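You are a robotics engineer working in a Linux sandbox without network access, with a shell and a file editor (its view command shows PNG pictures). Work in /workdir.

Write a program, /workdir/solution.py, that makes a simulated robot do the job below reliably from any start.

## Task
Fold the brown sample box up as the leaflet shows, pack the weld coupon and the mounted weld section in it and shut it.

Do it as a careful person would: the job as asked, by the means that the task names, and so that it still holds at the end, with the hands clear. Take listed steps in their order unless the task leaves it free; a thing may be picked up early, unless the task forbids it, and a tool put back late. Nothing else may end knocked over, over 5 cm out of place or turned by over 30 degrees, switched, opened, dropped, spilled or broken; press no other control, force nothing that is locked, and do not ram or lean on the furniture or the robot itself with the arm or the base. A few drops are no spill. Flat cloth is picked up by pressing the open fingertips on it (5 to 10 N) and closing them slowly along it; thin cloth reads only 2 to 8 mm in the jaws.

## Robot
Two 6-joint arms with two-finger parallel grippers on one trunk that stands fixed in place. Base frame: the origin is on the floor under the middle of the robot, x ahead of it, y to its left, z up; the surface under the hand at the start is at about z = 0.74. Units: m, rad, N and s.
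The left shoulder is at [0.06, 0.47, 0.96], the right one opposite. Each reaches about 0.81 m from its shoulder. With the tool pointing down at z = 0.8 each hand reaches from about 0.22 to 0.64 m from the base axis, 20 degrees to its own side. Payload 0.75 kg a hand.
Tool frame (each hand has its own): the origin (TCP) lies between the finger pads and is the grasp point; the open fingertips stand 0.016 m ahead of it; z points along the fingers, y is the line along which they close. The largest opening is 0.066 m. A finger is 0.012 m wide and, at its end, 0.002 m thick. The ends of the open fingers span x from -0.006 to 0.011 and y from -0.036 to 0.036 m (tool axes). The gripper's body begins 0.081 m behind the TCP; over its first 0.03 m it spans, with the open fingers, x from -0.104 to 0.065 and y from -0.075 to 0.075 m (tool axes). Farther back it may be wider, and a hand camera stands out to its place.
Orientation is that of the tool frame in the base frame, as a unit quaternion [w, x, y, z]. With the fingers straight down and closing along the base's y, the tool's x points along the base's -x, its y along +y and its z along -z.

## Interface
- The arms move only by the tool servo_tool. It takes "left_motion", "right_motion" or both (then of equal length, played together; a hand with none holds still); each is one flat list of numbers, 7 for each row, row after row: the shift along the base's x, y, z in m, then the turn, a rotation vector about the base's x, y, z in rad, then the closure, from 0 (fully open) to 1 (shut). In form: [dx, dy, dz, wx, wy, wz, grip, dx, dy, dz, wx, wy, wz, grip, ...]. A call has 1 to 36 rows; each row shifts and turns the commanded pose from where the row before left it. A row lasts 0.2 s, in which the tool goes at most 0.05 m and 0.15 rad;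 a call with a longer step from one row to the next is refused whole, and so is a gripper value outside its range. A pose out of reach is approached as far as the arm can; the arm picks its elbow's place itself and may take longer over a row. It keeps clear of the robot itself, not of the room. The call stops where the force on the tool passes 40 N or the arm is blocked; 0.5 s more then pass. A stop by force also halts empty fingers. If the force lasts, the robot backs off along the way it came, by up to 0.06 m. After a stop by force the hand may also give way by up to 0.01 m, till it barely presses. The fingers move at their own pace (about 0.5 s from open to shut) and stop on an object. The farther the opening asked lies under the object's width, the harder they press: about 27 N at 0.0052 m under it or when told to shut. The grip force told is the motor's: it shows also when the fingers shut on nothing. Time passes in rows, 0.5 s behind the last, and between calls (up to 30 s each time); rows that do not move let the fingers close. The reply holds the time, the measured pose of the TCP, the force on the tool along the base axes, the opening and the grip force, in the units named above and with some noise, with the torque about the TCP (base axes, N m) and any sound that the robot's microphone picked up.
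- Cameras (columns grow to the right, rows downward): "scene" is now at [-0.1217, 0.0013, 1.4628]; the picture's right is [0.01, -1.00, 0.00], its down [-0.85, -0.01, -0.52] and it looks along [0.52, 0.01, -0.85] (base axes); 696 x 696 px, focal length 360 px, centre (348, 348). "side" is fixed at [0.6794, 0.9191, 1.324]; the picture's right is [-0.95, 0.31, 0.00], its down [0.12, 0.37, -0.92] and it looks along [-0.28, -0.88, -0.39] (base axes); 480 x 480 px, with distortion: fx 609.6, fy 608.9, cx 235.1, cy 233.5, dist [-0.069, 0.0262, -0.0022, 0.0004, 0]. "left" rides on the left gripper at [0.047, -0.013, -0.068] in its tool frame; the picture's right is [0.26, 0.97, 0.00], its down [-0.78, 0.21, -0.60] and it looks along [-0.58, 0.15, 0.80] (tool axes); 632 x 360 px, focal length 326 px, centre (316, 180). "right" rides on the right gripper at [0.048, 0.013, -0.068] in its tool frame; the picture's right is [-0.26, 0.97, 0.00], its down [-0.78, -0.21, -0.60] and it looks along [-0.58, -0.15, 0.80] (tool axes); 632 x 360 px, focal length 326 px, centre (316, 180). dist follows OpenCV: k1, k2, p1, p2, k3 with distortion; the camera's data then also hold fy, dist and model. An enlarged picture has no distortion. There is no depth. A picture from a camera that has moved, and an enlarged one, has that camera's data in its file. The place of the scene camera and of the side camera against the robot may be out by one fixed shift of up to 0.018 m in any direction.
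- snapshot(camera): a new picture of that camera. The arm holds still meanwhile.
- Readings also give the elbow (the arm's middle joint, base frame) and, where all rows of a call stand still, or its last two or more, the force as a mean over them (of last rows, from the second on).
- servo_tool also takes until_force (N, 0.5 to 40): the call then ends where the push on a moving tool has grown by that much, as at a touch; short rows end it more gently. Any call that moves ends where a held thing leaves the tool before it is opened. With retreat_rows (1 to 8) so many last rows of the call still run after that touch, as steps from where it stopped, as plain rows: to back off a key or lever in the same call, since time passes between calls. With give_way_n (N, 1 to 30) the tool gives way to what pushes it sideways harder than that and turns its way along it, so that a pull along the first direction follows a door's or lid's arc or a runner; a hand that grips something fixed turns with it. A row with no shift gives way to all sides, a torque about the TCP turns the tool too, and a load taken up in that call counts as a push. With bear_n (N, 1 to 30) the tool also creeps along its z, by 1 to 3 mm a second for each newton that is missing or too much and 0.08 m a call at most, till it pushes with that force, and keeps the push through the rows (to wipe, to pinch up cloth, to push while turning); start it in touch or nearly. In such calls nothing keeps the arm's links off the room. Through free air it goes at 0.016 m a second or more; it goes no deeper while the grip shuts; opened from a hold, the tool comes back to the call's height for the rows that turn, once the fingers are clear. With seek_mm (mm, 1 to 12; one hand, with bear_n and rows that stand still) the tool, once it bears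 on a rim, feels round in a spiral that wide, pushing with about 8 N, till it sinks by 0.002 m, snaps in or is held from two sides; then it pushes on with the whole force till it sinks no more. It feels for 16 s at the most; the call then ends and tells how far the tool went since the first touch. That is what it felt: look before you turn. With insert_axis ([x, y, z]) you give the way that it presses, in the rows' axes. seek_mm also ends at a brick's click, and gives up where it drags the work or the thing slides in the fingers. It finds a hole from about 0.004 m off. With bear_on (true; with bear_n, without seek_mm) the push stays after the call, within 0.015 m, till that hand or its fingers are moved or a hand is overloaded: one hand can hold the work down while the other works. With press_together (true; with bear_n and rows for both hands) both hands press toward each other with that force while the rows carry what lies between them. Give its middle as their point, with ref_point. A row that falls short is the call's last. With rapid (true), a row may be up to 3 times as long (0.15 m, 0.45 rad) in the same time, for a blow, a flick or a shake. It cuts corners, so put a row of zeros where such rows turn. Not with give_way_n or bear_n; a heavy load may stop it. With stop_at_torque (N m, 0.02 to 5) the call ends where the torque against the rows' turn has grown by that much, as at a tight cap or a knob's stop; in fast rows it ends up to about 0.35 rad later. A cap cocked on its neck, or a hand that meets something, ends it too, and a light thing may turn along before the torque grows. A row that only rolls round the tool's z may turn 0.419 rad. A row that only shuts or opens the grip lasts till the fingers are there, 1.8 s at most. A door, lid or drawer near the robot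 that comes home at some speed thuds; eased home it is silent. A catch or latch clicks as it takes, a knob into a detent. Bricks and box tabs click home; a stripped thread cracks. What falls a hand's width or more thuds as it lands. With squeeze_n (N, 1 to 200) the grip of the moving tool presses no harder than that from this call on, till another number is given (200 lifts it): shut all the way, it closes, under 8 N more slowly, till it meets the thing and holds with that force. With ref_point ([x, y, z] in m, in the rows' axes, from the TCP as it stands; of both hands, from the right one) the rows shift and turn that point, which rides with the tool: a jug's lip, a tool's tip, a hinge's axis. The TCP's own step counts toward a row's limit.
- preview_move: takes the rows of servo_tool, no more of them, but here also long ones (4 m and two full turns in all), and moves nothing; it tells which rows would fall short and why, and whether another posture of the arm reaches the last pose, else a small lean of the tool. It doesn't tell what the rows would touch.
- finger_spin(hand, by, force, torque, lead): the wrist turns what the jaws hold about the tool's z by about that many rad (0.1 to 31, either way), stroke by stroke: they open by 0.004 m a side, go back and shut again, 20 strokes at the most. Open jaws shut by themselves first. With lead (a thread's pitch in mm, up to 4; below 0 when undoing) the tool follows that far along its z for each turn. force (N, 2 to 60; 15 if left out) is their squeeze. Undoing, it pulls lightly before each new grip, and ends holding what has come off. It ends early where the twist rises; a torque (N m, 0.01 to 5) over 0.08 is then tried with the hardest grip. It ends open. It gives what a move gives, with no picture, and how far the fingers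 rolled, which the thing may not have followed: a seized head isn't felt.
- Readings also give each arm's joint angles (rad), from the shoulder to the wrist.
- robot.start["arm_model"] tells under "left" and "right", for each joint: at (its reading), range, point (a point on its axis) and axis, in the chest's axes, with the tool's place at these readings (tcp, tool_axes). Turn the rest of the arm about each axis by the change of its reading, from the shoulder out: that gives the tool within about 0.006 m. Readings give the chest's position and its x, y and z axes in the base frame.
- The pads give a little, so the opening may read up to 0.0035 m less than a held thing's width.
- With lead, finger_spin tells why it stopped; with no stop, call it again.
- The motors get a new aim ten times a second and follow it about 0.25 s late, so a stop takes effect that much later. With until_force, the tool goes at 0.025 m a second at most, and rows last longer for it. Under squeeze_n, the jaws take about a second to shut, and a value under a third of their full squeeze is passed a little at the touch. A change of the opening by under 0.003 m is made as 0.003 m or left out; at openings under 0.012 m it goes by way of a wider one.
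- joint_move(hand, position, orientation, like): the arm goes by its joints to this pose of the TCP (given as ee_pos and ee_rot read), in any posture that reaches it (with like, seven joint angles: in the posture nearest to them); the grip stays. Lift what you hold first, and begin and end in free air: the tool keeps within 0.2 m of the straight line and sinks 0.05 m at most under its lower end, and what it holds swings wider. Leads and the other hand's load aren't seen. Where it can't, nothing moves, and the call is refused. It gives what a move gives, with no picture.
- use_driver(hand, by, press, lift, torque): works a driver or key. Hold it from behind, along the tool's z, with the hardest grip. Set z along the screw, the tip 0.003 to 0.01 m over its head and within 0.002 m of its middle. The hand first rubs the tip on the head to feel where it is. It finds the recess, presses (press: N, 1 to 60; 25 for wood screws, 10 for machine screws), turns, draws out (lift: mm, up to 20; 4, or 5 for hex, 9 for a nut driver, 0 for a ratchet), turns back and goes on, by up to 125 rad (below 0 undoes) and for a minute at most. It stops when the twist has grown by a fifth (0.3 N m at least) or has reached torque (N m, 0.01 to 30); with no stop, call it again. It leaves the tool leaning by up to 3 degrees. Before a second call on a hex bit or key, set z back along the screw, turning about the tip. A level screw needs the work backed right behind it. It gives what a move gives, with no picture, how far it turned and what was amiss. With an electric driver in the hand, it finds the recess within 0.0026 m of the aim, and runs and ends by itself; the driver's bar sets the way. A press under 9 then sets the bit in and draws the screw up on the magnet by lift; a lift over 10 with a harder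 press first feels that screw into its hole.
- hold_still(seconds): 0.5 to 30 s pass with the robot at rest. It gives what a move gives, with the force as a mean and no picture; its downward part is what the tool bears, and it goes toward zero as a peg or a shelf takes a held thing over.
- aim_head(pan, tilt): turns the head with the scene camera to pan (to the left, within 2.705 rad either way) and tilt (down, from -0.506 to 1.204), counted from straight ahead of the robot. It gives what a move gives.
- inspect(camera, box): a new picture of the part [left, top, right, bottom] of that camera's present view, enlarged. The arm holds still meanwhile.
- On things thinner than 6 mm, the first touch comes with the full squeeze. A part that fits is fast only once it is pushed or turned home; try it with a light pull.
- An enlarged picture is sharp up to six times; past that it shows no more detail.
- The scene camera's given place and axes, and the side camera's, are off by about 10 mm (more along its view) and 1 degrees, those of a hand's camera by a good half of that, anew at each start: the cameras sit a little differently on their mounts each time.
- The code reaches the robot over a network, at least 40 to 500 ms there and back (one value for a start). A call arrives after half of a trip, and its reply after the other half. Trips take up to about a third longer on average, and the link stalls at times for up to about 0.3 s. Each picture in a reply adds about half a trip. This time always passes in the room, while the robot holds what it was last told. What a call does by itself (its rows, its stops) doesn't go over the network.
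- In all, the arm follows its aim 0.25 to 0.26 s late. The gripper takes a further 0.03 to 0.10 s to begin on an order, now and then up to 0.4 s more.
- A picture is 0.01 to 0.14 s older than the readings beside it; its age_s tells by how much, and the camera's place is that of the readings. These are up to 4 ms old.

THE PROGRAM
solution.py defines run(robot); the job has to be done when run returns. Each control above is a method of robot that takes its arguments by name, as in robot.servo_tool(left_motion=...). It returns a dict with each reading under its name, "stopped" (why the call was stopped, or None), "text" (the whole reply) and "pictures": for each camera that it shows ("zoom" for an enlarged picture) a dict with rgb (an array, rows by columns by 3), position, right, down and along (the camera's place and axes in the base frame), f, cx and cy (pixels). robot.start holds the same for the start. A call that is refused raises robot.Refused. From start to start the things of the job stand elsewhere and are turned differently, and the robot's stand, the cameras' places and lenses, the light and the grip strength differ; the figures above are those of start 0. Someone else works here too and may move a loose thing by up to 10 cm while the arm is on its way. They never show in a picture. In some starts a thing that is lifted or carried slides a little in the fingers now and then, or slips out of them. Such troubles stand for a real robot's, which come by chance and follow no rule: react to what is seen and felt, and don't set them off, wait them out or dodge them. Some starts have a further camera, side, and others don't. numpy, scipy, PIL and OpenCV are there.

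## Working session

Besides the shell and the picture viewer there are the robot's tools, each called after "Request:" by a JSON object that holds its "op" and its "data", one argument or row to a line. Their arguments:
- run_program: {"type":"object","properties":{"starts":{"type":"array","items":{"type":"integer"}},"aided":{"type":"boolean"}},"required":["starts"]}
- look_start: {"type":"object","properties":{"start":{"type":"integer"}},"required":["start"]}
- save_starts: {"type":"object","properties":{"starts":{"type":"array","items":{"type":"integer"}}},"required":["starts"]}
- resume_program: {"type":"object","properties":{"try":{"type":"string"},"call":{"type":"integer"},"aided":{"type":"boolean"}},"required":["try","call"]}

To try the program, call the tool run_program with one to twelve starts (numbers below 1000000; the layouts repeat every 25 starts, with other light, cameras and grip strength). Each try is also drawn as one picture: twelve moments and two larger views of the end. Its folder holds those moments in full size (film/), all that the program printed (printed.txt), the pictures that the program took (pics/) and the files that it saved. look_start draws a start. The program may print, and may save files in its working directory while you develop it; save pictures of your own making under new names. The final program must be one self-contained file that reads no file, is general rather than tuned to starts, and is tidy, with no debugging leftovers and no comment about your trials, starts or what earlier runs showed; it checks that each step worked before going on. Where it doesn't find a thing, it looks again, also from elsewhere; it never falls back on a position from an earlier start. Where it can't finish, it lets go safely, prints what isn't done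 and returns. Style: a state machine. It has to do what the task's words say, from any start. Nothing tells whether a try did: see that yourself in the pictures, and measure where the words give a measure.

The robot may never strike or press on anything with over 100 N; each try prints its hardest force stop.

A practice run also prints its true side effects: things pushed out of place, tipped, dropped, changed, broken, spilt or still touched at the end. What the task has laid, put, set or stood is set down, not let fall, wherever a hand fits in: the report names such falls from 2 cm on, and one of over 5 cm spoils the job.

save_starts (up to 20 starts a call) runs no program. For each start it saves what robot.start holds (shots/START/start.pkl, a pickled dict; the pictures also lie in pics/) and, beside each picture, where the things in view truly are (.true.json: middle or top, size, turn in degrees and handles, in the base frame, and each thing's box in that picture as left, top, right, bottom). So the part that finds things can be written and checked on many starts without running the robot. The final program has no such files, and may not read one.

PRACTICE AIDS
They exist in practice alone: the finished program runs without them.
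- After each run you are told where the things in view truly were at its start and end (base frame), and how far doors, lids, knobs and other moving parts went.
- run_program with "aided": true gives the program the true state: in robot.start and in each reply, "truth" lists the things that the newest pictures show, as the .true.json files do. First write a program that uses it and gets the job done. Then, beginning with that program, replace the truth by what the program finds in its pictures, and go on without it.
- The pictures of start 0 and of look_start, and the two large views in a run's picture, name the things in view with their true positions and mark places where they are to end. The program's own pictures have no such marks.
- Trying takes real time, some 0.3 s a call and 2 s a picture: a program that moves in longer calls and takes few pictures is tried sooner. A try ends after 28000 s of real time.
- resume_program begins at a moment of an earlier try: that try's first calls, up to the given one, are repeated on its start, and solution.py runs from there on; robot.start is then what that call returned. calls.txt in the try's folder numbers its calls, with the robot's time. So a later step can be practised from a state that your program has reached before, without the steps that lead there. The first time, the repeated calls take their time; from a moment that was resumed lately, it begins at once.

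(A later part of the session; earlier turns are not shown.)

View /tmp/a.png

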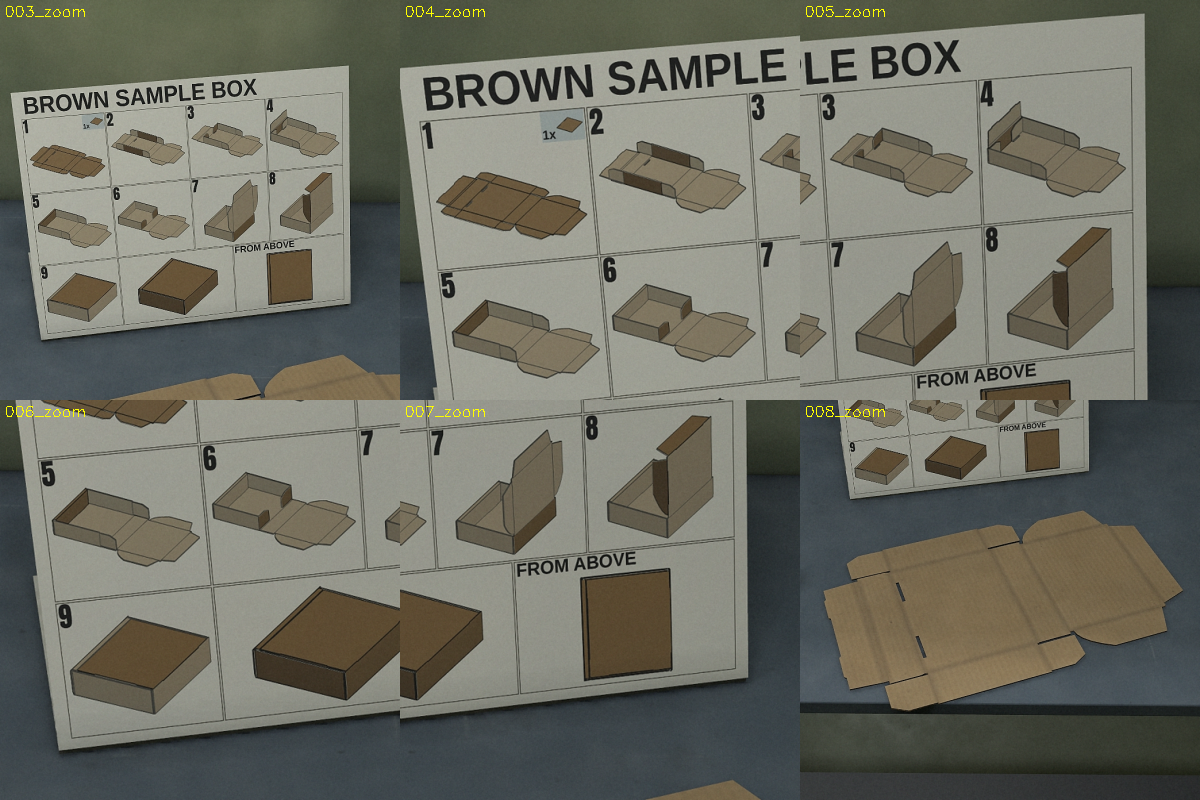

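```bash
cd /workdir/dev; grep -n "class Box" -A125 a_geo.py; cat t_plan.py
```

```text
245:class Box:
246-    """The box's shape with each crease folded by so many degrees, in a frame that stands under the floor's middle."""
247-
248-    def __init__(self, angles=None, load=(), R=np.eye(3), p=UP * (TABLE + CARD / 2)):
249-        self.angles = {**{name: 0.0 for name in PANELS if name != "floor"}, **(angles or {})}
250-        self.load, self.frames = load, {"floor": (R, p)}
251-
252-    def folded(self, angles):
253-        return Box({**self.angles, **angles}, self.load, *self.frames["floor"])
254-
255-    def creased(self, name, top):
256-        """The box as it springs back after this crease has been folded so far."""
257-        splayed = {ear: -12 for ear, panel in PANELS.items() if panel.parent == name and "ear" in ear}
258-        return self.folded({name: 0.63 * (top - 14), **splayed})
259-
260-    @property
261-    def rolled(self):
262-        return bool(self.angles["front wall"] > 80 and self.angles["wall top"] + self.angles["inner wall"] > 165)
263-
264-    @property
265-    def shut(self):
266-        return bool(self.angles["back wall"] > 80 and self.angles["back wall"] + self.angles["lid"] > 175)
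267-
268-    def rocked(self, angle):
269-        """The box as it is with the raised lid pressed down by this angle: the crease gives, then the tray rises."""
270-        give = min(angle, FLEX)
271-        back, pivot = turn(0, -rad(angle - give)), self.point("lid", PANELS["lid"].hinge)
272-        R, p = self.frames["floor"]
273-        return Box({**self.angles, "lid": self.angles["lid"] - give}, self.load, back @ R, pivot + back @ (p - pivot))
274-
275-    def tipped(self, angle):
276-        """The box as it is with the back wall flat on the table and the tray turned up by this angle."""
277-        back, pivot = turn(0, -rad(angle)), self.point("floor", PANELS["back wall"].hinge)
278-        R, p = self.frames["floor"]
279-        return Box({**self.angles, "back wall": angle}, self.load, back @ R, pivot + back @ (p - pivot))
280-
281-    def at(self, place):
282-        """The box in the base's frame."""
283-        R, p = self.frames["floor"]
284-        return Box(self.angles, [place.world(points) for points in self.load], place.R @ R, place.world(p))
285-
286-    def frame(self, name):
287-        if name not in self.frames:
288-            panel = PANELS[name]
289-            R, p = self.frame(panel.parent)
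290-            fold = rot(panel.axis * rad(self.angles[name]))
291-            self.frames[name] = R @ fold, p + R @ (panel.hinge - fold @ panel.hinge)
292-        return self.frames[name]
293-
294-    def point(self, name, flat_point):
295-        R, p = self.frame(name)
296-        return flat_point @ R.T + p
297-
298-    def cloud(self, names=PANELS):
299-        return np.vstack([np.zeros((0, 3)), *(self.point(name, PANELS[name].points) for name in names), *self.load])
300-
301-
302-def spot(x, y, z=2.8):
303-    """A place in the box's frame, in mm and with z counted from the table."""
304-    return np.array([x, y, z]) * MM + UP * TABLE
305-
306-
307-def flat(x, y, z=1.4):
308-    """A place on the blank, in mm and with z counted from the middle of the card."""
309-    return np.array([x, y, z]) * MM
310-
311-
312-class Place:
313-    """Where something stands on the table."""
314-
315-    def __init__(self, x=0.0, y=0.0, yaw=0.0):
316-        self.p, self.yaw, self.R = np.array([x, y, 0.0]), yaw, turn(2, yaw)
317-
318-    def world(self, points):
319-        return points @ self.R.T + self.p
320-
321-    def local(self, points):
322-        return (points - self.p) @ self.R
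323-
324-    def of(self, place):
325-        """The other place as seen from this one."""
326-        return Place(*self.local(place.p)[:2], place.yaw - self.yaw)
327-
328-    def then(self, place):
329-        """The place that is seen like this from this one."""
330-        return Place(*self.world(place.p)[:2], self.yaw + place.yaw)
331-
332-    def apart(self, goal):
333-        return np.linalg.norm(goal.p - self.p) + 0.15 * abs(wrap(goal.yaw - self.yaw))
334-
335-
336-SECTION, COUPON = "mounted weld section", "weld coupon"
337-SIZES = {SECTION: np.array([0.04, 0.04, 0.019]), COUPON: np.array([0.08, 0.042, 0.019])}
338-STOWAGE_MIDDLE, STOWAGE = np.array([0, 0.007, TABLE]), np.array([0.083, 0.073, 0.05])
339-
340-
341-class Item:
342-    """A thing to pack, lying on the table or on the box's floor."""
343-
344-    def __init__(self, name, place, base=TABLE, measured=False):
345-        self.name, self.place, self.base, self.round, self.measured = name, place, base, name == SECTION, measured
346-        angles = rad(np.arange(0, 360, 45))
347-        rim = np.c_[np.cos(angles), np.sin(angles)] if self.round else np.array([(1, 1), (1, -1), (-1, -1), (-1, 1)])
348-        self.corners = place.world(np.array([(*(xy * SIZES[name][:2] / 2), base + z) for xy in rim for z in (0, SIZES[name][2])]))
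349-
350-    @cached_property
351-    def solid(self):
352-        return Solid(self.corners, 0.008)
353-
354-    def stowed(self, place):
355-        """Whether it lies in the box that stands here, clear of where the flap and the wings come down."""
356-        return self.base > TABLE and (abs(place.local(self.corners) - STOWAGE_MIDDLE) < STOWAGE).all()
"""planner dry run with ideal outcomes: t_plan.py STARTS (or run names); NOISE=seed shifts the estimates"""
import os; os.environ['LIB']='a_geo.py b_arm.py c_plan.py d_ops.py e_see.py f_room.py g_cal.py h_box.py i_eyes.py j_main.py'
exec(open('/workdir/dev/lib.py').read())
import time
R=pickle.load(open('/workdir/dev/rooms2.pkl','rb'))
SH={'right ':'R','left ':'L','front ':'f','back ':'b','inner wall':'roll','mounted weld section':'sec','weld coupon':'cou','side':'s','ear':'e','wing':'w','wall':'w'}
def short(n):
    for a,b in SH.items(): n=n.replace(a,b)
    return n
class Sim(Packer):
    def __init__(s,n):
        c=None
        if not n.isdigit(): c=pickle.load(open(f'/workdir/runs/{n}/state.pkl','rb')); n=n.split('start')[1]
        n=int(n); E,L,T=R[n%25]; s.tries=Counter(); s.box=Box(); b=T['brown sample box']; seed=int(os.environ.get('NOISE',0)); s.rng=np.random.default_rng(n+100*seed)
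        G=Place(*s.rng.normal(0,0.005,2)*(seed>0)); L=Place(*(np.array(L)+s.rng.normal(0,[0.004,0.004,0.015])*(seed>0)))
        s.fixtures=Room(E,[Solid(G.then(L).world(LEAFLET),1)])
        if c: G=Place(*c['gauge']); s.fixtures=Room(c['edges'],[Solid(t,1) for t in c['things']])
        s.place=G.then(Place(*b['centre'][:2],rad(b['yaw']))); s.items={k:Item(k,G.then(Place(*T[k]['centre'][:2],rad(T[k]['yaw'])))) for k in SIZES}; s.folded=set(); s.barred=[]; s.eyes=s.hands=s; s.sounds=''; s.job=s.goal=None; s.out=[]
    def bare_table(s,spots): return spots[s.fixtures.inside(spots)>0.05]
    def look(s):
        s.job=None; s.box=Box({k:np.float64(v) for k,v in s.box.angles.items()}); s.box=s.loaded(SIZES)
        return s.move if s.goal and s.place.apart(s.goal)>0.03 else s.choose
    def work(s):
        j,p=s.job,s.plan
        if j.way:
            new=j.way[-1].then(Place(*s.rng.normal(0,0.003,2),s.rng.normal(0,0.02)))
            for k,i in s.items.items():
                if i.base>TABLE: s.items[k]=Item(k,new.then(s.place.of(i.place)),i.base)
            s.place=new; s.out.append(f"{type(j).__name__[0]}{p.cost:.0f}({new.p[0]*100:.0f},{new.p[1]*100:.0f},{deg(new.yaw)%360:.0f})")
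        else:
            s.items.update({i.name:i for i in j.moved(s.place,p)})
            s.out.append(('PARK-' if getattr(j,'base',0)==TABLE else '')+f"{short(j.name)}:{p.cost:.1f}")
        s.sounds+='click'*(j.name=='tabs'); s.box=j.outcome; return s.look
    def finish(s): return None
    def run(s):
        st=s.choose; s.t0=time.process_time()
        try:
            while st:
                st=st()
                if len(s.out)>60 or time.process_time()-s.t0>240: raise Stuck('endless')
        except Stuck as e: s.out.append('STUCK '+str(e))
if __name__=='__main__':
  for n in sys.argv[1:]:
    t=time.process_time(); s=Sim(n); s.run(); print(n,f'{time.process_time()-t:.0f}s',' '.join(s.out),flush=True)
```

```bash
cd /workdir/dev; cat c_plan.py | sed -n 1,230p
```

```text
# ---------------------------------------------------------------- choosing how to hold the hands

HOVER, WORST = 0.10, 8.0
HOME = {hand: inverse(hand, np.array([0.27, s * 0.42, 1.03]), frame(-UP, np.array([s * 0.2, 1.0, 0.0])))
        for hand, s in (("left", 1), ("right", -1))}


def tool_directions(tilts, step=15):
    return np.array([[np.sin(t) * np.cos(a), np.sin(t) * np.sin(a), -np.cos(t)]
                     for t in rad(tilts) for a in rad(np.arange(0, 360 if t else 1, step))])


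AROUND = np.array([[np.cos(e) * np.cos(a), np.cos(e) * np.sin(a), np.sin(e)]
                   for e in rad(np.arange(-48, 49, 12)) for a in rad(np.arange(0, 360, 12))])


def any_roll(directions, step=30):
    return np.array([frame(z, np.array([0.0, 1.0, 0.0])) @ turn(2, a)
                     for z in directions for a in rad(np.arange(0, 360, step))])


def overhang(R, side, grip):
    """How far the lowest corner of a fingertip lies under its inner edge."""
    corners = np.vstack([FINGER[s].corners - TIP for s in ((side,) if side else (-1, 1))])
    return -(corners @ R[2]).min()


def crowding(gap, wanted):
    return np.where(gap < 0, np.inf, 4 * np.maximum(0, 1 - gap / wanted) ** 2)


def forearm(hand, q):
    return np.linspace(*forward(hand, q)[3][2:4], 6)


class Room:
    """The table's edges, each an outward normal and an offset, and the things that stand around."""

    def __init__(self, edges=((0, 0, -1),), things=()):
        self.edges, self.things = np.array(edges, float), [PLATFORM, *things]

    def inside(self, points):
        """How far these points lie within the table's edges."""
        return -(points[..., :2] @ self.edges[:, :2].T + self.edges[:, 2]).max(-1)

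    def without(self, *things):
        return Room(self.edges, [thing for thing in self.things[1:] if thing not in things])

    def gap(self, points):
        return min(thing.distance(points).min() for thing in self.things)


class Stroke:
    """One way for a hand to do a piece of work: a path for one fingertip or for the middle between both (side 0).

    The orientation and the grip are given once, or for each step of the path.
    """

    def __init__(self, R, side, grip, path, cost=0.0, **details):
        self.turns, self.grips = np.reshape(R, (-1, 3, 3)), np.atleast_1d(grip)
        self.R, self.side, self.grip, self.path, self.cost = self.turns[0], side, self.grips[0], np.array(path), cost
        self.point = fingertip(side, self.grip)
        self.tcps = self.path - (self.turns @ np.array([fingertip(side, g) for g in self.grips])[..., None])[..., 0]
        self.__dict__.update(details)


class Choices:
    """The strokes that one hand may choose from. For each step of their paths, `boxes` has the box as it will then be."""

    def __init__(self, strokes, boxes, touched, brushing=False):
        self.strokes = list(strokes)
        self.paths = np.array([k.path for k in self.strokes])
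        steps = np.r_[np.arange(len(boxes)), 0, -1]
        self.tcps = np.array([k.tcps[steps] for k in self.strokes])
        self.tcps[:, -2:] += UP * HOVER
        self.R, self.grips = np.array([k.turns for k in self.strokes]), self.strokes[0].grips
        if self.R.shape[1] > 1 or len(self.grips) > 1:
            self.R, self.grips = self.R[:, steps % self.R.shape[1]], self.grips[steps % len(self.grips)]
        self.wrists = self.tcps - self.R[..., 2] * HAND_LENGTH
        self.wrist_terms = np.ascontiguousarray(np.dstack([self.wrists, np.sum(self.wrists ** 2, -1)]).swapaxes(0, 1))
        self.corners = (np.array([hand_corners(g) for g in self.grips]) @ np.swapaxes(self.R, -1, -2)).astype(np.float32)
        low = (self.corners[:, :, :len(PALM_CORNERS), 2].min(2) + self.tcps[..., 2]).min(1) - TABLE
        self.cost = np.array([k.cost for k in self.strokes]) + crowding(low - 0.004, 0.02)
        self.clouds = [(box.cloud(), box.cloud([n for n in PANELS if n not in touched])) for box in boxes]
        if brushing:
            self.clouds[1:] = [(rest, rest) for _, rest in self.clouds[1:]]
        self.checked = np.zeros(len(self.strokes), bool)

    def extent(self, directions, steps, which=slice(None)):
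        """How far the hand reaches in each direction during these steps."""
        directions = directions.T.astype(np.float32)
        corners = np.ascontiguousarray(np.moveaxis(self.corners[which], 2, 0))
        reach = (corners.reshape(-1, 3) @ directions).reshape(*corners.shape[:3], directions.shape[1]).max(0)
        return (reach + self.tcps[which].astype(np.float32) @ directions)[:, steps].max(1)

    def check_box(self, i):
        """Adds the cost of coming near the box, on the way down, at work and on the way up, and returns it."""
        k, palm, finger = self.strokes[i], np.inf, np.inf
        for j, up in [(j, 0) for j in range(len(k.path))] + [(j, up) for j in (0, -1) for up in (0.3, 0.7)]:
            R, grip = k.turns[j % len(k.turns)], k.grips[j % len(k.grips)]
            whole, rest = ((cloud - k.tcps[j] - UP * HOVER * up) @ R for cloud in self.clouds[j])
            whole, rest = (cloud[(abs(cloud - [-0.02, 0, -0.07]) < [0.11, 0.1, 0.1]).all(1)] for cloud in (whole, rest))
            palm = min(palm, palm_gap(whole))
            finger = min(finger, *(finger_gap(side, grip, rest if k.side in (0, side) else whole) for side in (-1, 1)))
        extra = crowding(palm - 0.003, 0.02) + crowding(finger - 0.002, 0.008)
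        self.cost[i] += extra
        self.checked[i] = True
        return extra

    def costs(self, hand, places, room, limit=WORST):
        """The cost of each stroke with the box at each of these places in turn, and the joint angles along those under the limit."""
        near = np.flatnonzero(self.cost < limit)
        for place in places:
            shoulder = place.local(SHOULDER[hand])
            stretch = (self.wrist_terms @ np.r_[-2 * shoulder, 1]).max(0) + shoulder @ shoulder
            near = near[stretch[near] < (UPPER_ARM + FOREARM) ** 2]
        cost = np.full(len(self.cost), np.inf)
        if not len(near):
            return cost, {}
        q = inverse(hand, np.stack([place.world(self.tcps[near]) for place in places], 1),
                    np.array([place.R for place in places])[:, None] @ self.R[near, None])
        strains = strain(q).max(1)
        cost[near] = self.cost[near] + np.maximum(strains[:, :-2].max(1), 0.3 * strains[:, -2:].max(1))
        q, near = q[cost[near] < limit], near[cost[near] < limit]
        chain = q[:, :, np.r_[-2, np.arange(q.shape[2] - 2), -1]]
        jump = np.maximum(*(abs(np.diff(chain, axis=axis)).max((1, 2, 3), initial=0) for axis in (1, 2)))
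        gap, paths = np.where(jump > 1.3, -1.0, 1.0), self.paths[near]
        for place in places if len(near) else ():
            gap = np.minimum(gap, np.where(paths[..., 2] < TABLE + 0.012, room.inside(place.world(paths)) - 0.01, 1).min(1))
            for thing in room.things:
                directions, extent = thing.facing
                offset, directions = place.p @ directions.T - extent, directions @ place.R
                rough = np.minimum((self.tcps[near] @ directions.T).min(1) - 0.1, (self.wrists[near] @ directions.T).min(1) - 0.11)
                close = np.flatnonzero(((rough + offset).max(1) < 0.031) & (gap > 0))
                gap[close] = np.minimum(gap[close], (offset - self.extent(-directions, slice(None), near[close])).max(1))
        cost[near] += crowding(gap - 0.006, 0.025)
        return cost, dict(zip(near, q))


class Plan:
    def __init__(self, cost=np.inf, hand=None, worker=None, holder=None):
        self.cost, self.hand, self.worker, self.holder = cost, hand, worker, holder
        self.strokes = {hand: worker, other(hand): holder} if holder else {hand: worker}


class Job:
    """A piece of work for a working hand and a holding hand, planned in the box's frame.

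    The outcome is the box as it should be afterwards.
    Each of the phases names the steps of the worker's and of the holder's path that take place at the same time.
    An optional job may be left undone, since shutting the lid often does it too.
    """

    optional = False

    def __init__(self, outcome, workers, holders=None, phases=((slice(None), slice(None)),)):
        self.outcome, self.workers, self.holders, self.way = outcome, workers, holders, []
        gaps = np.full((len(workers.strokes), 1), np.inf)
        for steps, held in phases if holders else ():
            reach = holders.extent(-AROUND, held)
            gaps = np.minimum(gaps, [-(reach + row).min(1) for row in workers.extent(AROUND, steps)])
        self.together = crowding(gaps - 0.008, 0.025).astype(np.float32)
        self.sweep = thinned(np.vstack([whole for choices in (workers, holders) if choices for whole, _ in choices.clouds]), 0.012)

    def room(self, room):
        """The room, with only those things in it that the hands have to keep off."""
        return room

    def standing(self, room, place):
        """The cost of the box itself standing here."""
        return crowding(room.gap(place.world(self.sweep)) - 0.002, 0.012) + crowding(room.inside(place.p) - 0.03, 0.05)

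    def plan(self, room, *places, limit=WORST):
        """The best pair of strokes; the cost is infinite where there is none under the limit."""
        best, standing = Plan(), max(self.standing(room, place) for place in places)
        for hand in HANDS if standing < limit else ():
            work, joints = self.workers.costs(hand, places, room, limit - standing)
            work += standing
            if work.min() >= limit:
                continue
            hold, held = np.zeros(1), np.broadcast_to(HOME[other(hand)], (1, 1, 3, 6))
            if self.holders:
                hold, held = self.holders.costs(other(hand), places, room, limit - work.min())
            rows, columns = np.flatnonzero(work < limit - hold.min()), np.flatnonzero(hold < limit - work.min())
            total = self.together[np.ix_(rows, columns)] + work[rows, None] + hold[columns]
            for end in (0, -1) if self.holders else ():
                a, b = (places[end].world(paths[:, end])[:, 1] for paths in (self.workers.paths[rows], self.holders.paths[columns]))
                uncrossed = (a[:, None] - b) * np.sign(SHOULDER[hand][1])
                total += crowding(uncrossed + 0.11, 0.06)
            while total.size and total.min() < limit:
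                row, column = np.unravel_index(total.argmin(), total.shape)
                i, j = rows[row], columns[column]
                if not self.workers.checked[i]:
                    total[row] += self.workers.check_box(i)
                elif self.holders and not self.holders.checked[j]:
                    total[:, column] += self.holders.check_box(j)
                elif arms_clear({hand: joints[i], other(hand): held[j]}, room):
                    limit = total[row, column]
                    best = Plan(limit, hand, self.workers.strokes[i], self.holders and self.holders.strokes[j])
                else:
                    total[row, column] = np.inf
        return best

    def lines_up(self, eyes, plan):
        """Whether a last look from close by finds the work where it should be."""
        return True

    def moved(self, place, plan):
        """The items that the job moves, as they should lie afterwards."""
        return []

    def give_up(self, hands, plan):
        """Lets go of the box in the middle of the work."""
        hands.move({hand: [dict(grip=stroke.grip, rows=3)] for hand, stroke in plan.strokes.items()})
        hands.let_go(*plan.strokes)

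    def best_place(self, room, choices, limit=WORST):
        """Of these places, in the order of their own costs, the one where the job goes best even if the box ends up a little off."""
        best = (limit, None)
        for place, extra in choices:
            if extra >= best[0]:
                break
            cost = self.plan(room, place, limit=best[0] - extra).cost
            for shift in ((0.01, 0, 0.04), (-0.01, 0, -0.04), (0, 0.012, -0.04), (0, -0.012, 0.04)):
                if cost + extra < best[0]:
                    off = Place(*(np.r_[place.p[:2], place.yaw] + shift))
                    cost = max(cost, self.plan(room, off, limit=best[0] - extra).cost)
            if cost + extra < best[0]:
```

```bash
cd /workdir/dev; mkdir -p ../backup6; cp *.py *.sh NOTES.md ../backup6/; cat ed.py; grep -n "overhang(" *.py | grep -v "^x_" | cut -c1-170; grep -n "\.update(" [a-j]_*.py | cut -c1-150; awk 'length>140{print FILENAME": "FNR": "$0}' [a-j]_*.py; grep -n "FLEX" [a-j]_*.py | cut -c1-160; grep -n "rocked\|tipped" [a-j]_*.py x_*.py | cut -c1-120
```

```text
def edit(f,*pairs):
    s=open('/workdir/dev/'+f).read()
    for a,b in pairs:
        assert a in s,(f,a); s=s.replace(a,b,1)
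    open('/workdir/dev/'+f,'w').write(s)
def between(f,a,b,new):
    s=open('/workdir/dev/'+f).read(); i=s.index(a); j=s.index(b,i) if b else len(s)
    open('/workdir/dev/'+f,'w').write(s[:i]+new+s[j:])
c_plan.py:24:def overhang(R, side, grip):
d_ops.py:179:                    for R in orientations for lift in [UP * overhang(R, 0, 1.0)] for path, cost in routes), boxes, touched)
d_ops.py:300:        workers = (Stroke(R, side, 0.0, edge + UP * (overhang(R, side, 0) - CARD / 2), cost + (along / 0.08) ** 2)
d_ops.py:342:                workers.append(Stroke(R, side, 0.0, [*(under + UP * overhang(R, side, 0)), *arc],
d_ops.py:623:        super().__init__(box, Choices((Stroke(place.R @ R, 0, self.grip, [place.p + UP * (base + 0.006 + overhang(R, 0, 0))], cost)
d_ops.py:629:        return Choices((Stroke(source.R @ skew @ R, 0, 0.0, [source.p + UP * (TABLE + 0.006 + overhang(R, 0, 0))], cost)
p1.py:12:        C=Choices([Stroke(R,side if g or R[2,1]<0 else -1,g,[t+UP*overhang(R,0,1)]) for R in any_roll(tool_directions((0,25,42),30)) for t in T],[box],tuple(PANE
b_arm.py:159:            self.update(reply, ways)
b_arm.py:190:        self.update(self.robot.hold_still(seconds=seconds))
c_plan.py:66:        self.__dict__.update(details)
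i_eyes.py:16:        self.hands.update(self.robot.aim_head(pan=pan, tilt=tilt))
i_eyes.py:151:                items.update({item.name: item for item in found if item})
j_main.py:133:        self.items.update(self.eyes.seek_items(self.missing, self.place, self.fixtures))
j_main.py:209:            self.tries.update({"things moved": 1, job.name: -1})
j_main.py:216:                self.items.update({item.name: item for item in job.moved(self.place, plan)})
b_arm.py: 114:         """Rows for a list of waypoints (to, R, grip, push, and step or rows to pace them), each with its waypoint's number and the state after it."""
d_ops.py: 272:         hands.move({hand: [dict(to=step.world(worker.path[0]) + UP * 0.002, R=step.R @ worker.R, step=0.02) for step in steps]}, holding=True)
d_ops.py: 430:                           (skew / 25) ** 2 + (x / 0.04) ** 2) for x in (-0.02, 0, 0.02) for skew in (0, 14, -14, 28, -28) for side in (-1, 1)]
d_ops.py: 477:         strokes = (Stroke(R, 0, 1.0, [spot(x, -58, 46)], (x / 60) ** 2 + 4 * (0.83 - R[1, 2])) for x in (-30, 0, 30) for R in FROM_THE_FRONT)
d_ops.py: 622:                         min(2, (tilt / 30) ** 2) + (skew / 20) ** 2) for yaw, skew in turns for tilt in (0, 15, -15, 30, -30, 40, -40, 48, -48)]
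g_cal.py: 18:     return np.uint8(np.where((low < level) & (high > 1.6 * low + 5), grey < (low + high) / 2, grey < min(level, 0.55 * np.percentile(grey, 70))))
h_box.py: 66:         return np.sum(seen * (4 * (angles < 15) * np.clip((step - 0.06) / 0.12, 0, 1) + 3 * (angles > 55) * np.clip((0.07 - step) / 0.05, 0, 1)))
h_box.py: 102:         return len(there) > 25 and (there.mean() < 0.55 or there.mean() < 0.8 and self.refine(box, place, (8, 8, 5, 3), 0.3)[1].apart(place) > 0.006)
j_main.py: 88:         nudges = [Nudge(self.loaded(set(SIZES) - {item.name}), item.name, self.place.of(item.place)) for item in astray if item.base > TABLE]
j_main.py: 123:         carried = {name: Item(name, self.place.then(old.of(item.place)), item.base) for name, item in self.items.items() if item.base > TABLE}
a_geo.py:191:CARD, FLEX = 0.0028, 7.0
a_geo.py:270:        give = min(angle, FLEX)
d_ops.py:334:        rocked = box.rocked(np.clip(lid - tilt if self.on_lid else tilt + FLEX, 0, lid))
a_geo.py:268:    def rocked(self, angle):
a_geo.py:275:    def tipped(self, angle):
d_ops.py:332:        self.radius, self.down = length - 0.013, box.rocked(lid) if self.on_lid else box
d_ops.py:334:        rocked = box.rocked(np.clip(lid - tilt if self.on_lid else tilt + FLEX, 0, lid))
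d_ops.py:336:        boxes = [rocked, rocked] + [self.down.folded({name: a}) for a in angles]
d_ops.py:350:                routes.append((np.array([box.point("lid", first), rocked.point("lid", first), self.down.poi
d_ops.py:352:        super().__init__(box.creased(name, top), Choices(workers, boxes, touched), pressing(routes, [box, r
d_ops.py:491:        self.down = box.rocked(box.angles["lid"] + box.angles["back wall"]) if panel.parent == "lid" else b
d_ops.py:531:        boxes = [box] + [box.tipped(a) for a in angles[1:]]
```

```bash
cd /workdir/dev; cat h_box.py; cat x_cmp.py
```

```text
# ---------------------------------------------------------------- fitting the folded box to a picture

TRAY = ("front wall", "wall top", "inner wall", "right side", "left side", "right front ear", "left front ear")
SHADED = ("front wall", "right side", "left side", "right wing", "left wing", "flap")
SWING = {"back wall": (0, 92), "lid": (0, 98), "front wall": (0, 92), "wall top": (0, 100), "inner wall": (0, 105)}


def held(box, name):
    """Whether the box's shape leaves this crease no play that could be seen."""
    return box.rolled and name in TRAY or box.shut and name not in ("back wall", "lid")


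def stays(box):
    """The front wall springs back unless the inner wall hooks over the ears."""
    return box.angles["front wall"] < 70 or box.angles["wall top"] + box.angles["inner wall"] > 110


def hangs_on(name, crease):
    return name == crease or name != "floor" and hangs_on(PANELS[name].parent, crease)


MOVED_BY = np.array([[hangs_on(name, crease) for crease in CREASES] for name in NAMES])


class Fit:
    """The evidence in one view for where the box stands and how it is folded."""

    def __init__(self, view, colours, room):
        self.view = view
        self.card = np.float32(np.clip(4 * colours.warmth(view) - 2.8, -1, 1 - backdrop(view, room)) * (view.hidden < 0.01))
        self.coarse = cv2.resize(self.card, view.size // 2, interpolation=cv2.INTER_AREA)

    def search(self, box, guesses):
        """The place, with the turn of one of these guesses and not far from it, where the box covers the most card."""
        view, plane = self.view, Plane(self.view, cell=0.005)
        card, best = sample(self.card, view.project(plane.points)) * plane.known, (-np.inf, None)
        for guess in guesses:
            there = box.at(guess)
            shadow = [view.on_plane(view.project(there.point(name, panel.corners)), TABLE) - guess.p for name, panel in PANELS.items()]
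            score = cv2.filter2D(card, -1, plane.stencil(shadow, 0, 90), borderType=cv2.BORDER_CONSTANT)
            score -= 400 * np.linalg.norm(plane.xy - guess.p[:2], axis=-1)
            cell = np.unravel_index(score.argmax(), score.shape)
            best = max(best, (score[cell], Place(*plane.xy[cell], guess.yaw)), key=lambda pair: pair[0])
        return best[1]

    def score(self, box, place):
        """The card that the box covers, and the edges that it explains."""
        view, box = self.view, box.at(place)
        pixel = np.linalg.norm(view.p - place.p - UP * TABLE) / view.f
        covered = np.sum(silhouette(view, box, 2) * self.coarse) * (2 * pixel) ** 2 / 2e-5
        outline = Outline(view, box)
        crowd = np.exp(-cdist(outline.uv, outline.uv, "sqeuclidean") * (pixel / 0.005) ** 2).sum(1)
        return covered + 5 * np.sum((outline.profile(view, 2).max(1, initial=0) - 0.2) / crowd) - self.odd_shades(box)

    def odd_shades(self, box):
        """Card is equally bright on both sides of a flat crease, and seldom so across a folded one."""
        spots = np.array([[box.point(name, panel.at(out, along * panel.width)) for along in (-0.3, -0.1, 0.1, 0.3)]
                          for crease in SHADED for panel in [PANELS[crease]] for name, out in ((crease, 0.018), (panel.parent, -0.018))])
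        points, view = spots.reshape(-1, 3), self.view
        reach, uv = hits([box.frame(name) for name in NAMES], view.p, points), view.project(points)
        seen = ((reach.min(0) > 0.993) & (sample(self.card, uv) > 0)).reshape(-1, 2, 4).all(1)
        step = abs(np.diff(sample(view.light, uv).reshape(-1, 2, 4), axis=1)[:, 0])
        angles = np.abs([[box.angles[name]] for name in SHADED])
        return np.sum(seen * (4 * (angles < 15) * np.clip((step - 0.06) / 0.12, 0, 1) + 3 * (angles > 55) * np.clip((0.07 - step) / 0.05, 0, 1)))

    def scan(self, box, place, name, changing):
        """The box with this crease at whatever angle fits clearly better. One that was not worked on can only have jumped."""
        now, (low, high) = box.angles[name], SWING.get(name, (-45 if "ear" in name else 0, 130))
        step = 2.5 if name in ("lid", "back wall") else 5
        least, toll = (step, 2) if changing else (20, 8)
        boxes = [box.folded({name: a}) for a in np.arange(low, high, step) if abs(a - now) > least and not held(box, name)]
        return max([box, *filter(stays, boxes)], key=lambda b: self.score(b, place) - toll * (b is not box))

    def refine(self, box, place, reaches, play):
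        """Draws the box's edges onto those in the picture; each crease has about so many degrees of play."""
        fixed = [held(box, name) or abs(box.angles[name]) < 0.1 for name in CREASES]
        prior, moved = np.diag(np.r_[0.02, 0.02, 0.15, rad(np.where(fixed, 0.001, play))] ** -2), np.zeros(3 + len(CREASES))
        for reach in reaches:
            there = box.at(place)
            outline = Outline(self.view, there)
            miss, sure = outline.match(self.view, reach)
            slope = self.view.gradient(outline.points, outline.normal)
            pivots = [(UP, place.p)] + [(there.frame(n)[0] @ PANELS[n].axis, there.point(n, PANELS[n].hinge)) for n in CREASES]
            J = np.c_[slope[:, :2], np.transpose([np.sum(slope * np.cross(axis, outline.points - at), 1) for axis, at in pivots])]
            J[:, 3:] *= MOVED_BY[outline.panel]
            step = robust_step(J, miss, sure, np.where(outline.free, 1, 1.8) * (1 + reach / 6), prior, moved)[0]
            place, moved = Place(*(np.r_[place.p[:2], place.yaw] + step[:3])), moved + step
            box = box.folded({name: box.angles[name] + change for name, change in zip(CREASES, deg(step[3:]))})
        return box, place

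    def agreement(self, box, place):
        """The share of the box's free edges that the picture shows where they should be."""
        outline = Outline(self.view, box.at(place))
        return np.sum(outline.profile(self.view, 3).max(1, initial=0)[outline.free] > 0.2) / max(40, outline.free.sum())

    def strayed(self, box, place):
        """Whether the box's edges, as far as they are in sight, lie elsewhere."""
        outline = Outline(self.view, box.at(place))
        there = outline.profile(self.view, 1).max(1, initial=0)[outline.free] > 0.2
        return len(there) > 25 and (there.mean() < 0.55 or there.mean() < 0.8 and self.refine(box, place, (8, 8, 5, 3), 0.3)[1].apart(place) > 0.006)

    def best(self, starts, changing):
        """The shape and the place that fit best, beginning with each of these in turn."""
        found = []
        for box, place in starts:
            box, place = self.refine(box, place, (12, 8, 5), 0.3)
            for name in changing:
                box = self.scan(box, place, name, True)
            found.append(self.refine(box, place, (8, 5), 3))
        box, place = max(found, key=lambda pair: self.score(*pair))
        for name in CREASES:
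            box = self.scan(box, place, name, name in changing)
        return self.refine(box.folded(dict.fromkeys(TRAY * box.rolled, 90.0)), place, (6, 4, 4), 3)


def hypotheses(before, after):
    """The shapes that a job may have left, and the creases that it may have changed."""
    changed = [name for name in CREASES if abs(after.angles[name] - before.angles[name]) > 5]
    halfway = before.folded({name: (before.angles[name] + after.angles[name]) / 2 for name in changed})
    return [after, before, halfway] if changed else [after], changed


def guesses_along(way):
    """Places along a way, and at its ends turned a little either way."""
    return [Place(*place.p[:2], place.yaw + swing) for place in way
            for swing in rad(np.arange(-24, 25, 4) if place in (way[0], way[-1]) else (-3, 0, 3))]

_fb,_fi,_sc,_sk=Eyes.find_box,Eyes.find_items,Eyes.sees_change,Eyes.seek_items
def _gauge(s): return getattr(s,'gauge',None) if s.robot.T else None
def find_box(s,before,after,way,room):
    r=s.robot; n=r.n
    try: b,P=_fb(s,before,after,way,room)
    finally: keep('box',n=r.n,wide=n+1,before=before.angles,after=after.angles,way=[tup(p) for p in way],T=dict(r.T))
    txt=' '.join(f'{SHORT[k]}={b.angles[k]:.0f}' for k in CREASES if abs(b.angles[k]-before.angles[k])>2.5)
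    if _gauge(s):
        d=s.gauge.then(r.place()).of(P); A=r.angles()
        txt+=f' | err({d.p[0]*1000:.0f},{d.p[1]*1000:.0f},{deg(wrap(d.yaw)):.1f}) '+' '.join(f'{SHORT[k]}:{b.angles[k]:.0f}/{A[k]:.0f}' for k in A if abs(b.angles[k]-A[k])>4 and not held(b,k))
    print('  look',r.n,pl(P),'AGAIN'*(r.n-n>2),txt)
    keep('fit',n=r.n,angles=b.angles,place=tup(P))
    return b,P
def _show(s,items,known):
    r=s.robot
    for n,i in items.items():
        if i is not known.get(n):
            e=''
            if _gauge(s) and n in r.T:
                t=r.T[n]; d=s.gauge.then(Place(*t['centre'][:2],rad(t['yaw']))).of(i.place); e=f"err {np.hypot(*d.p[:2])*1000:.0f}mm {deg(wrap(2*d.yaw)/2)*(n==COUPON):.0f}d tilt {t['tilt']}"
            print('  item',r.n,n,pl(i.place),'in'*bool(i.base>TABLE),e)
def find_items(s,box,place,room,known):
    items=_fi(s,box,place,room,known); _show(s,items,known)
    for n in SIZES:
        if n not in items: print('  item MISSING',n)
    return items
def seek_items(s,names,place,room):
    items=_sk(s,names,place,room); print('  seek',names,list(items)); _show(s,items,{}); return items
def sees_change(s,box,place,loose,room):
    moved=_sc(s,box,place,loose,room); r=s.robot; keep('hover',n=r.n,angles=box.angles,place=tup(place),T=dict(r.T))
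    if moved: print('  MOVED',r.n)
    return moved
Eyes.find_box,Eyes.find_items,Eyes.sees_change,Eyes.seek_items=find_box,find_items,sees_change,seek_items

_lu=Transfer.lines_up
def lines_up(s,eyes,plan):
    p=s.item.place.p; ok=_lu(s,eyes,plan); r=eyes.robot; e=''
    if _gauge(eyes) and s.name in r.T: e=f"err {np.linalg.norm(eyes.gauge.then(Place(*r.T[s.name]['centre'][:2])).p-s.item.place.p)*1000:.0f}"
    print('  wrist',r.n,s.name,_ints((s.item.place.p-p)*1000) if ok else 'MOVED',e); return ok
Transfer.lines_up=lines_up
```

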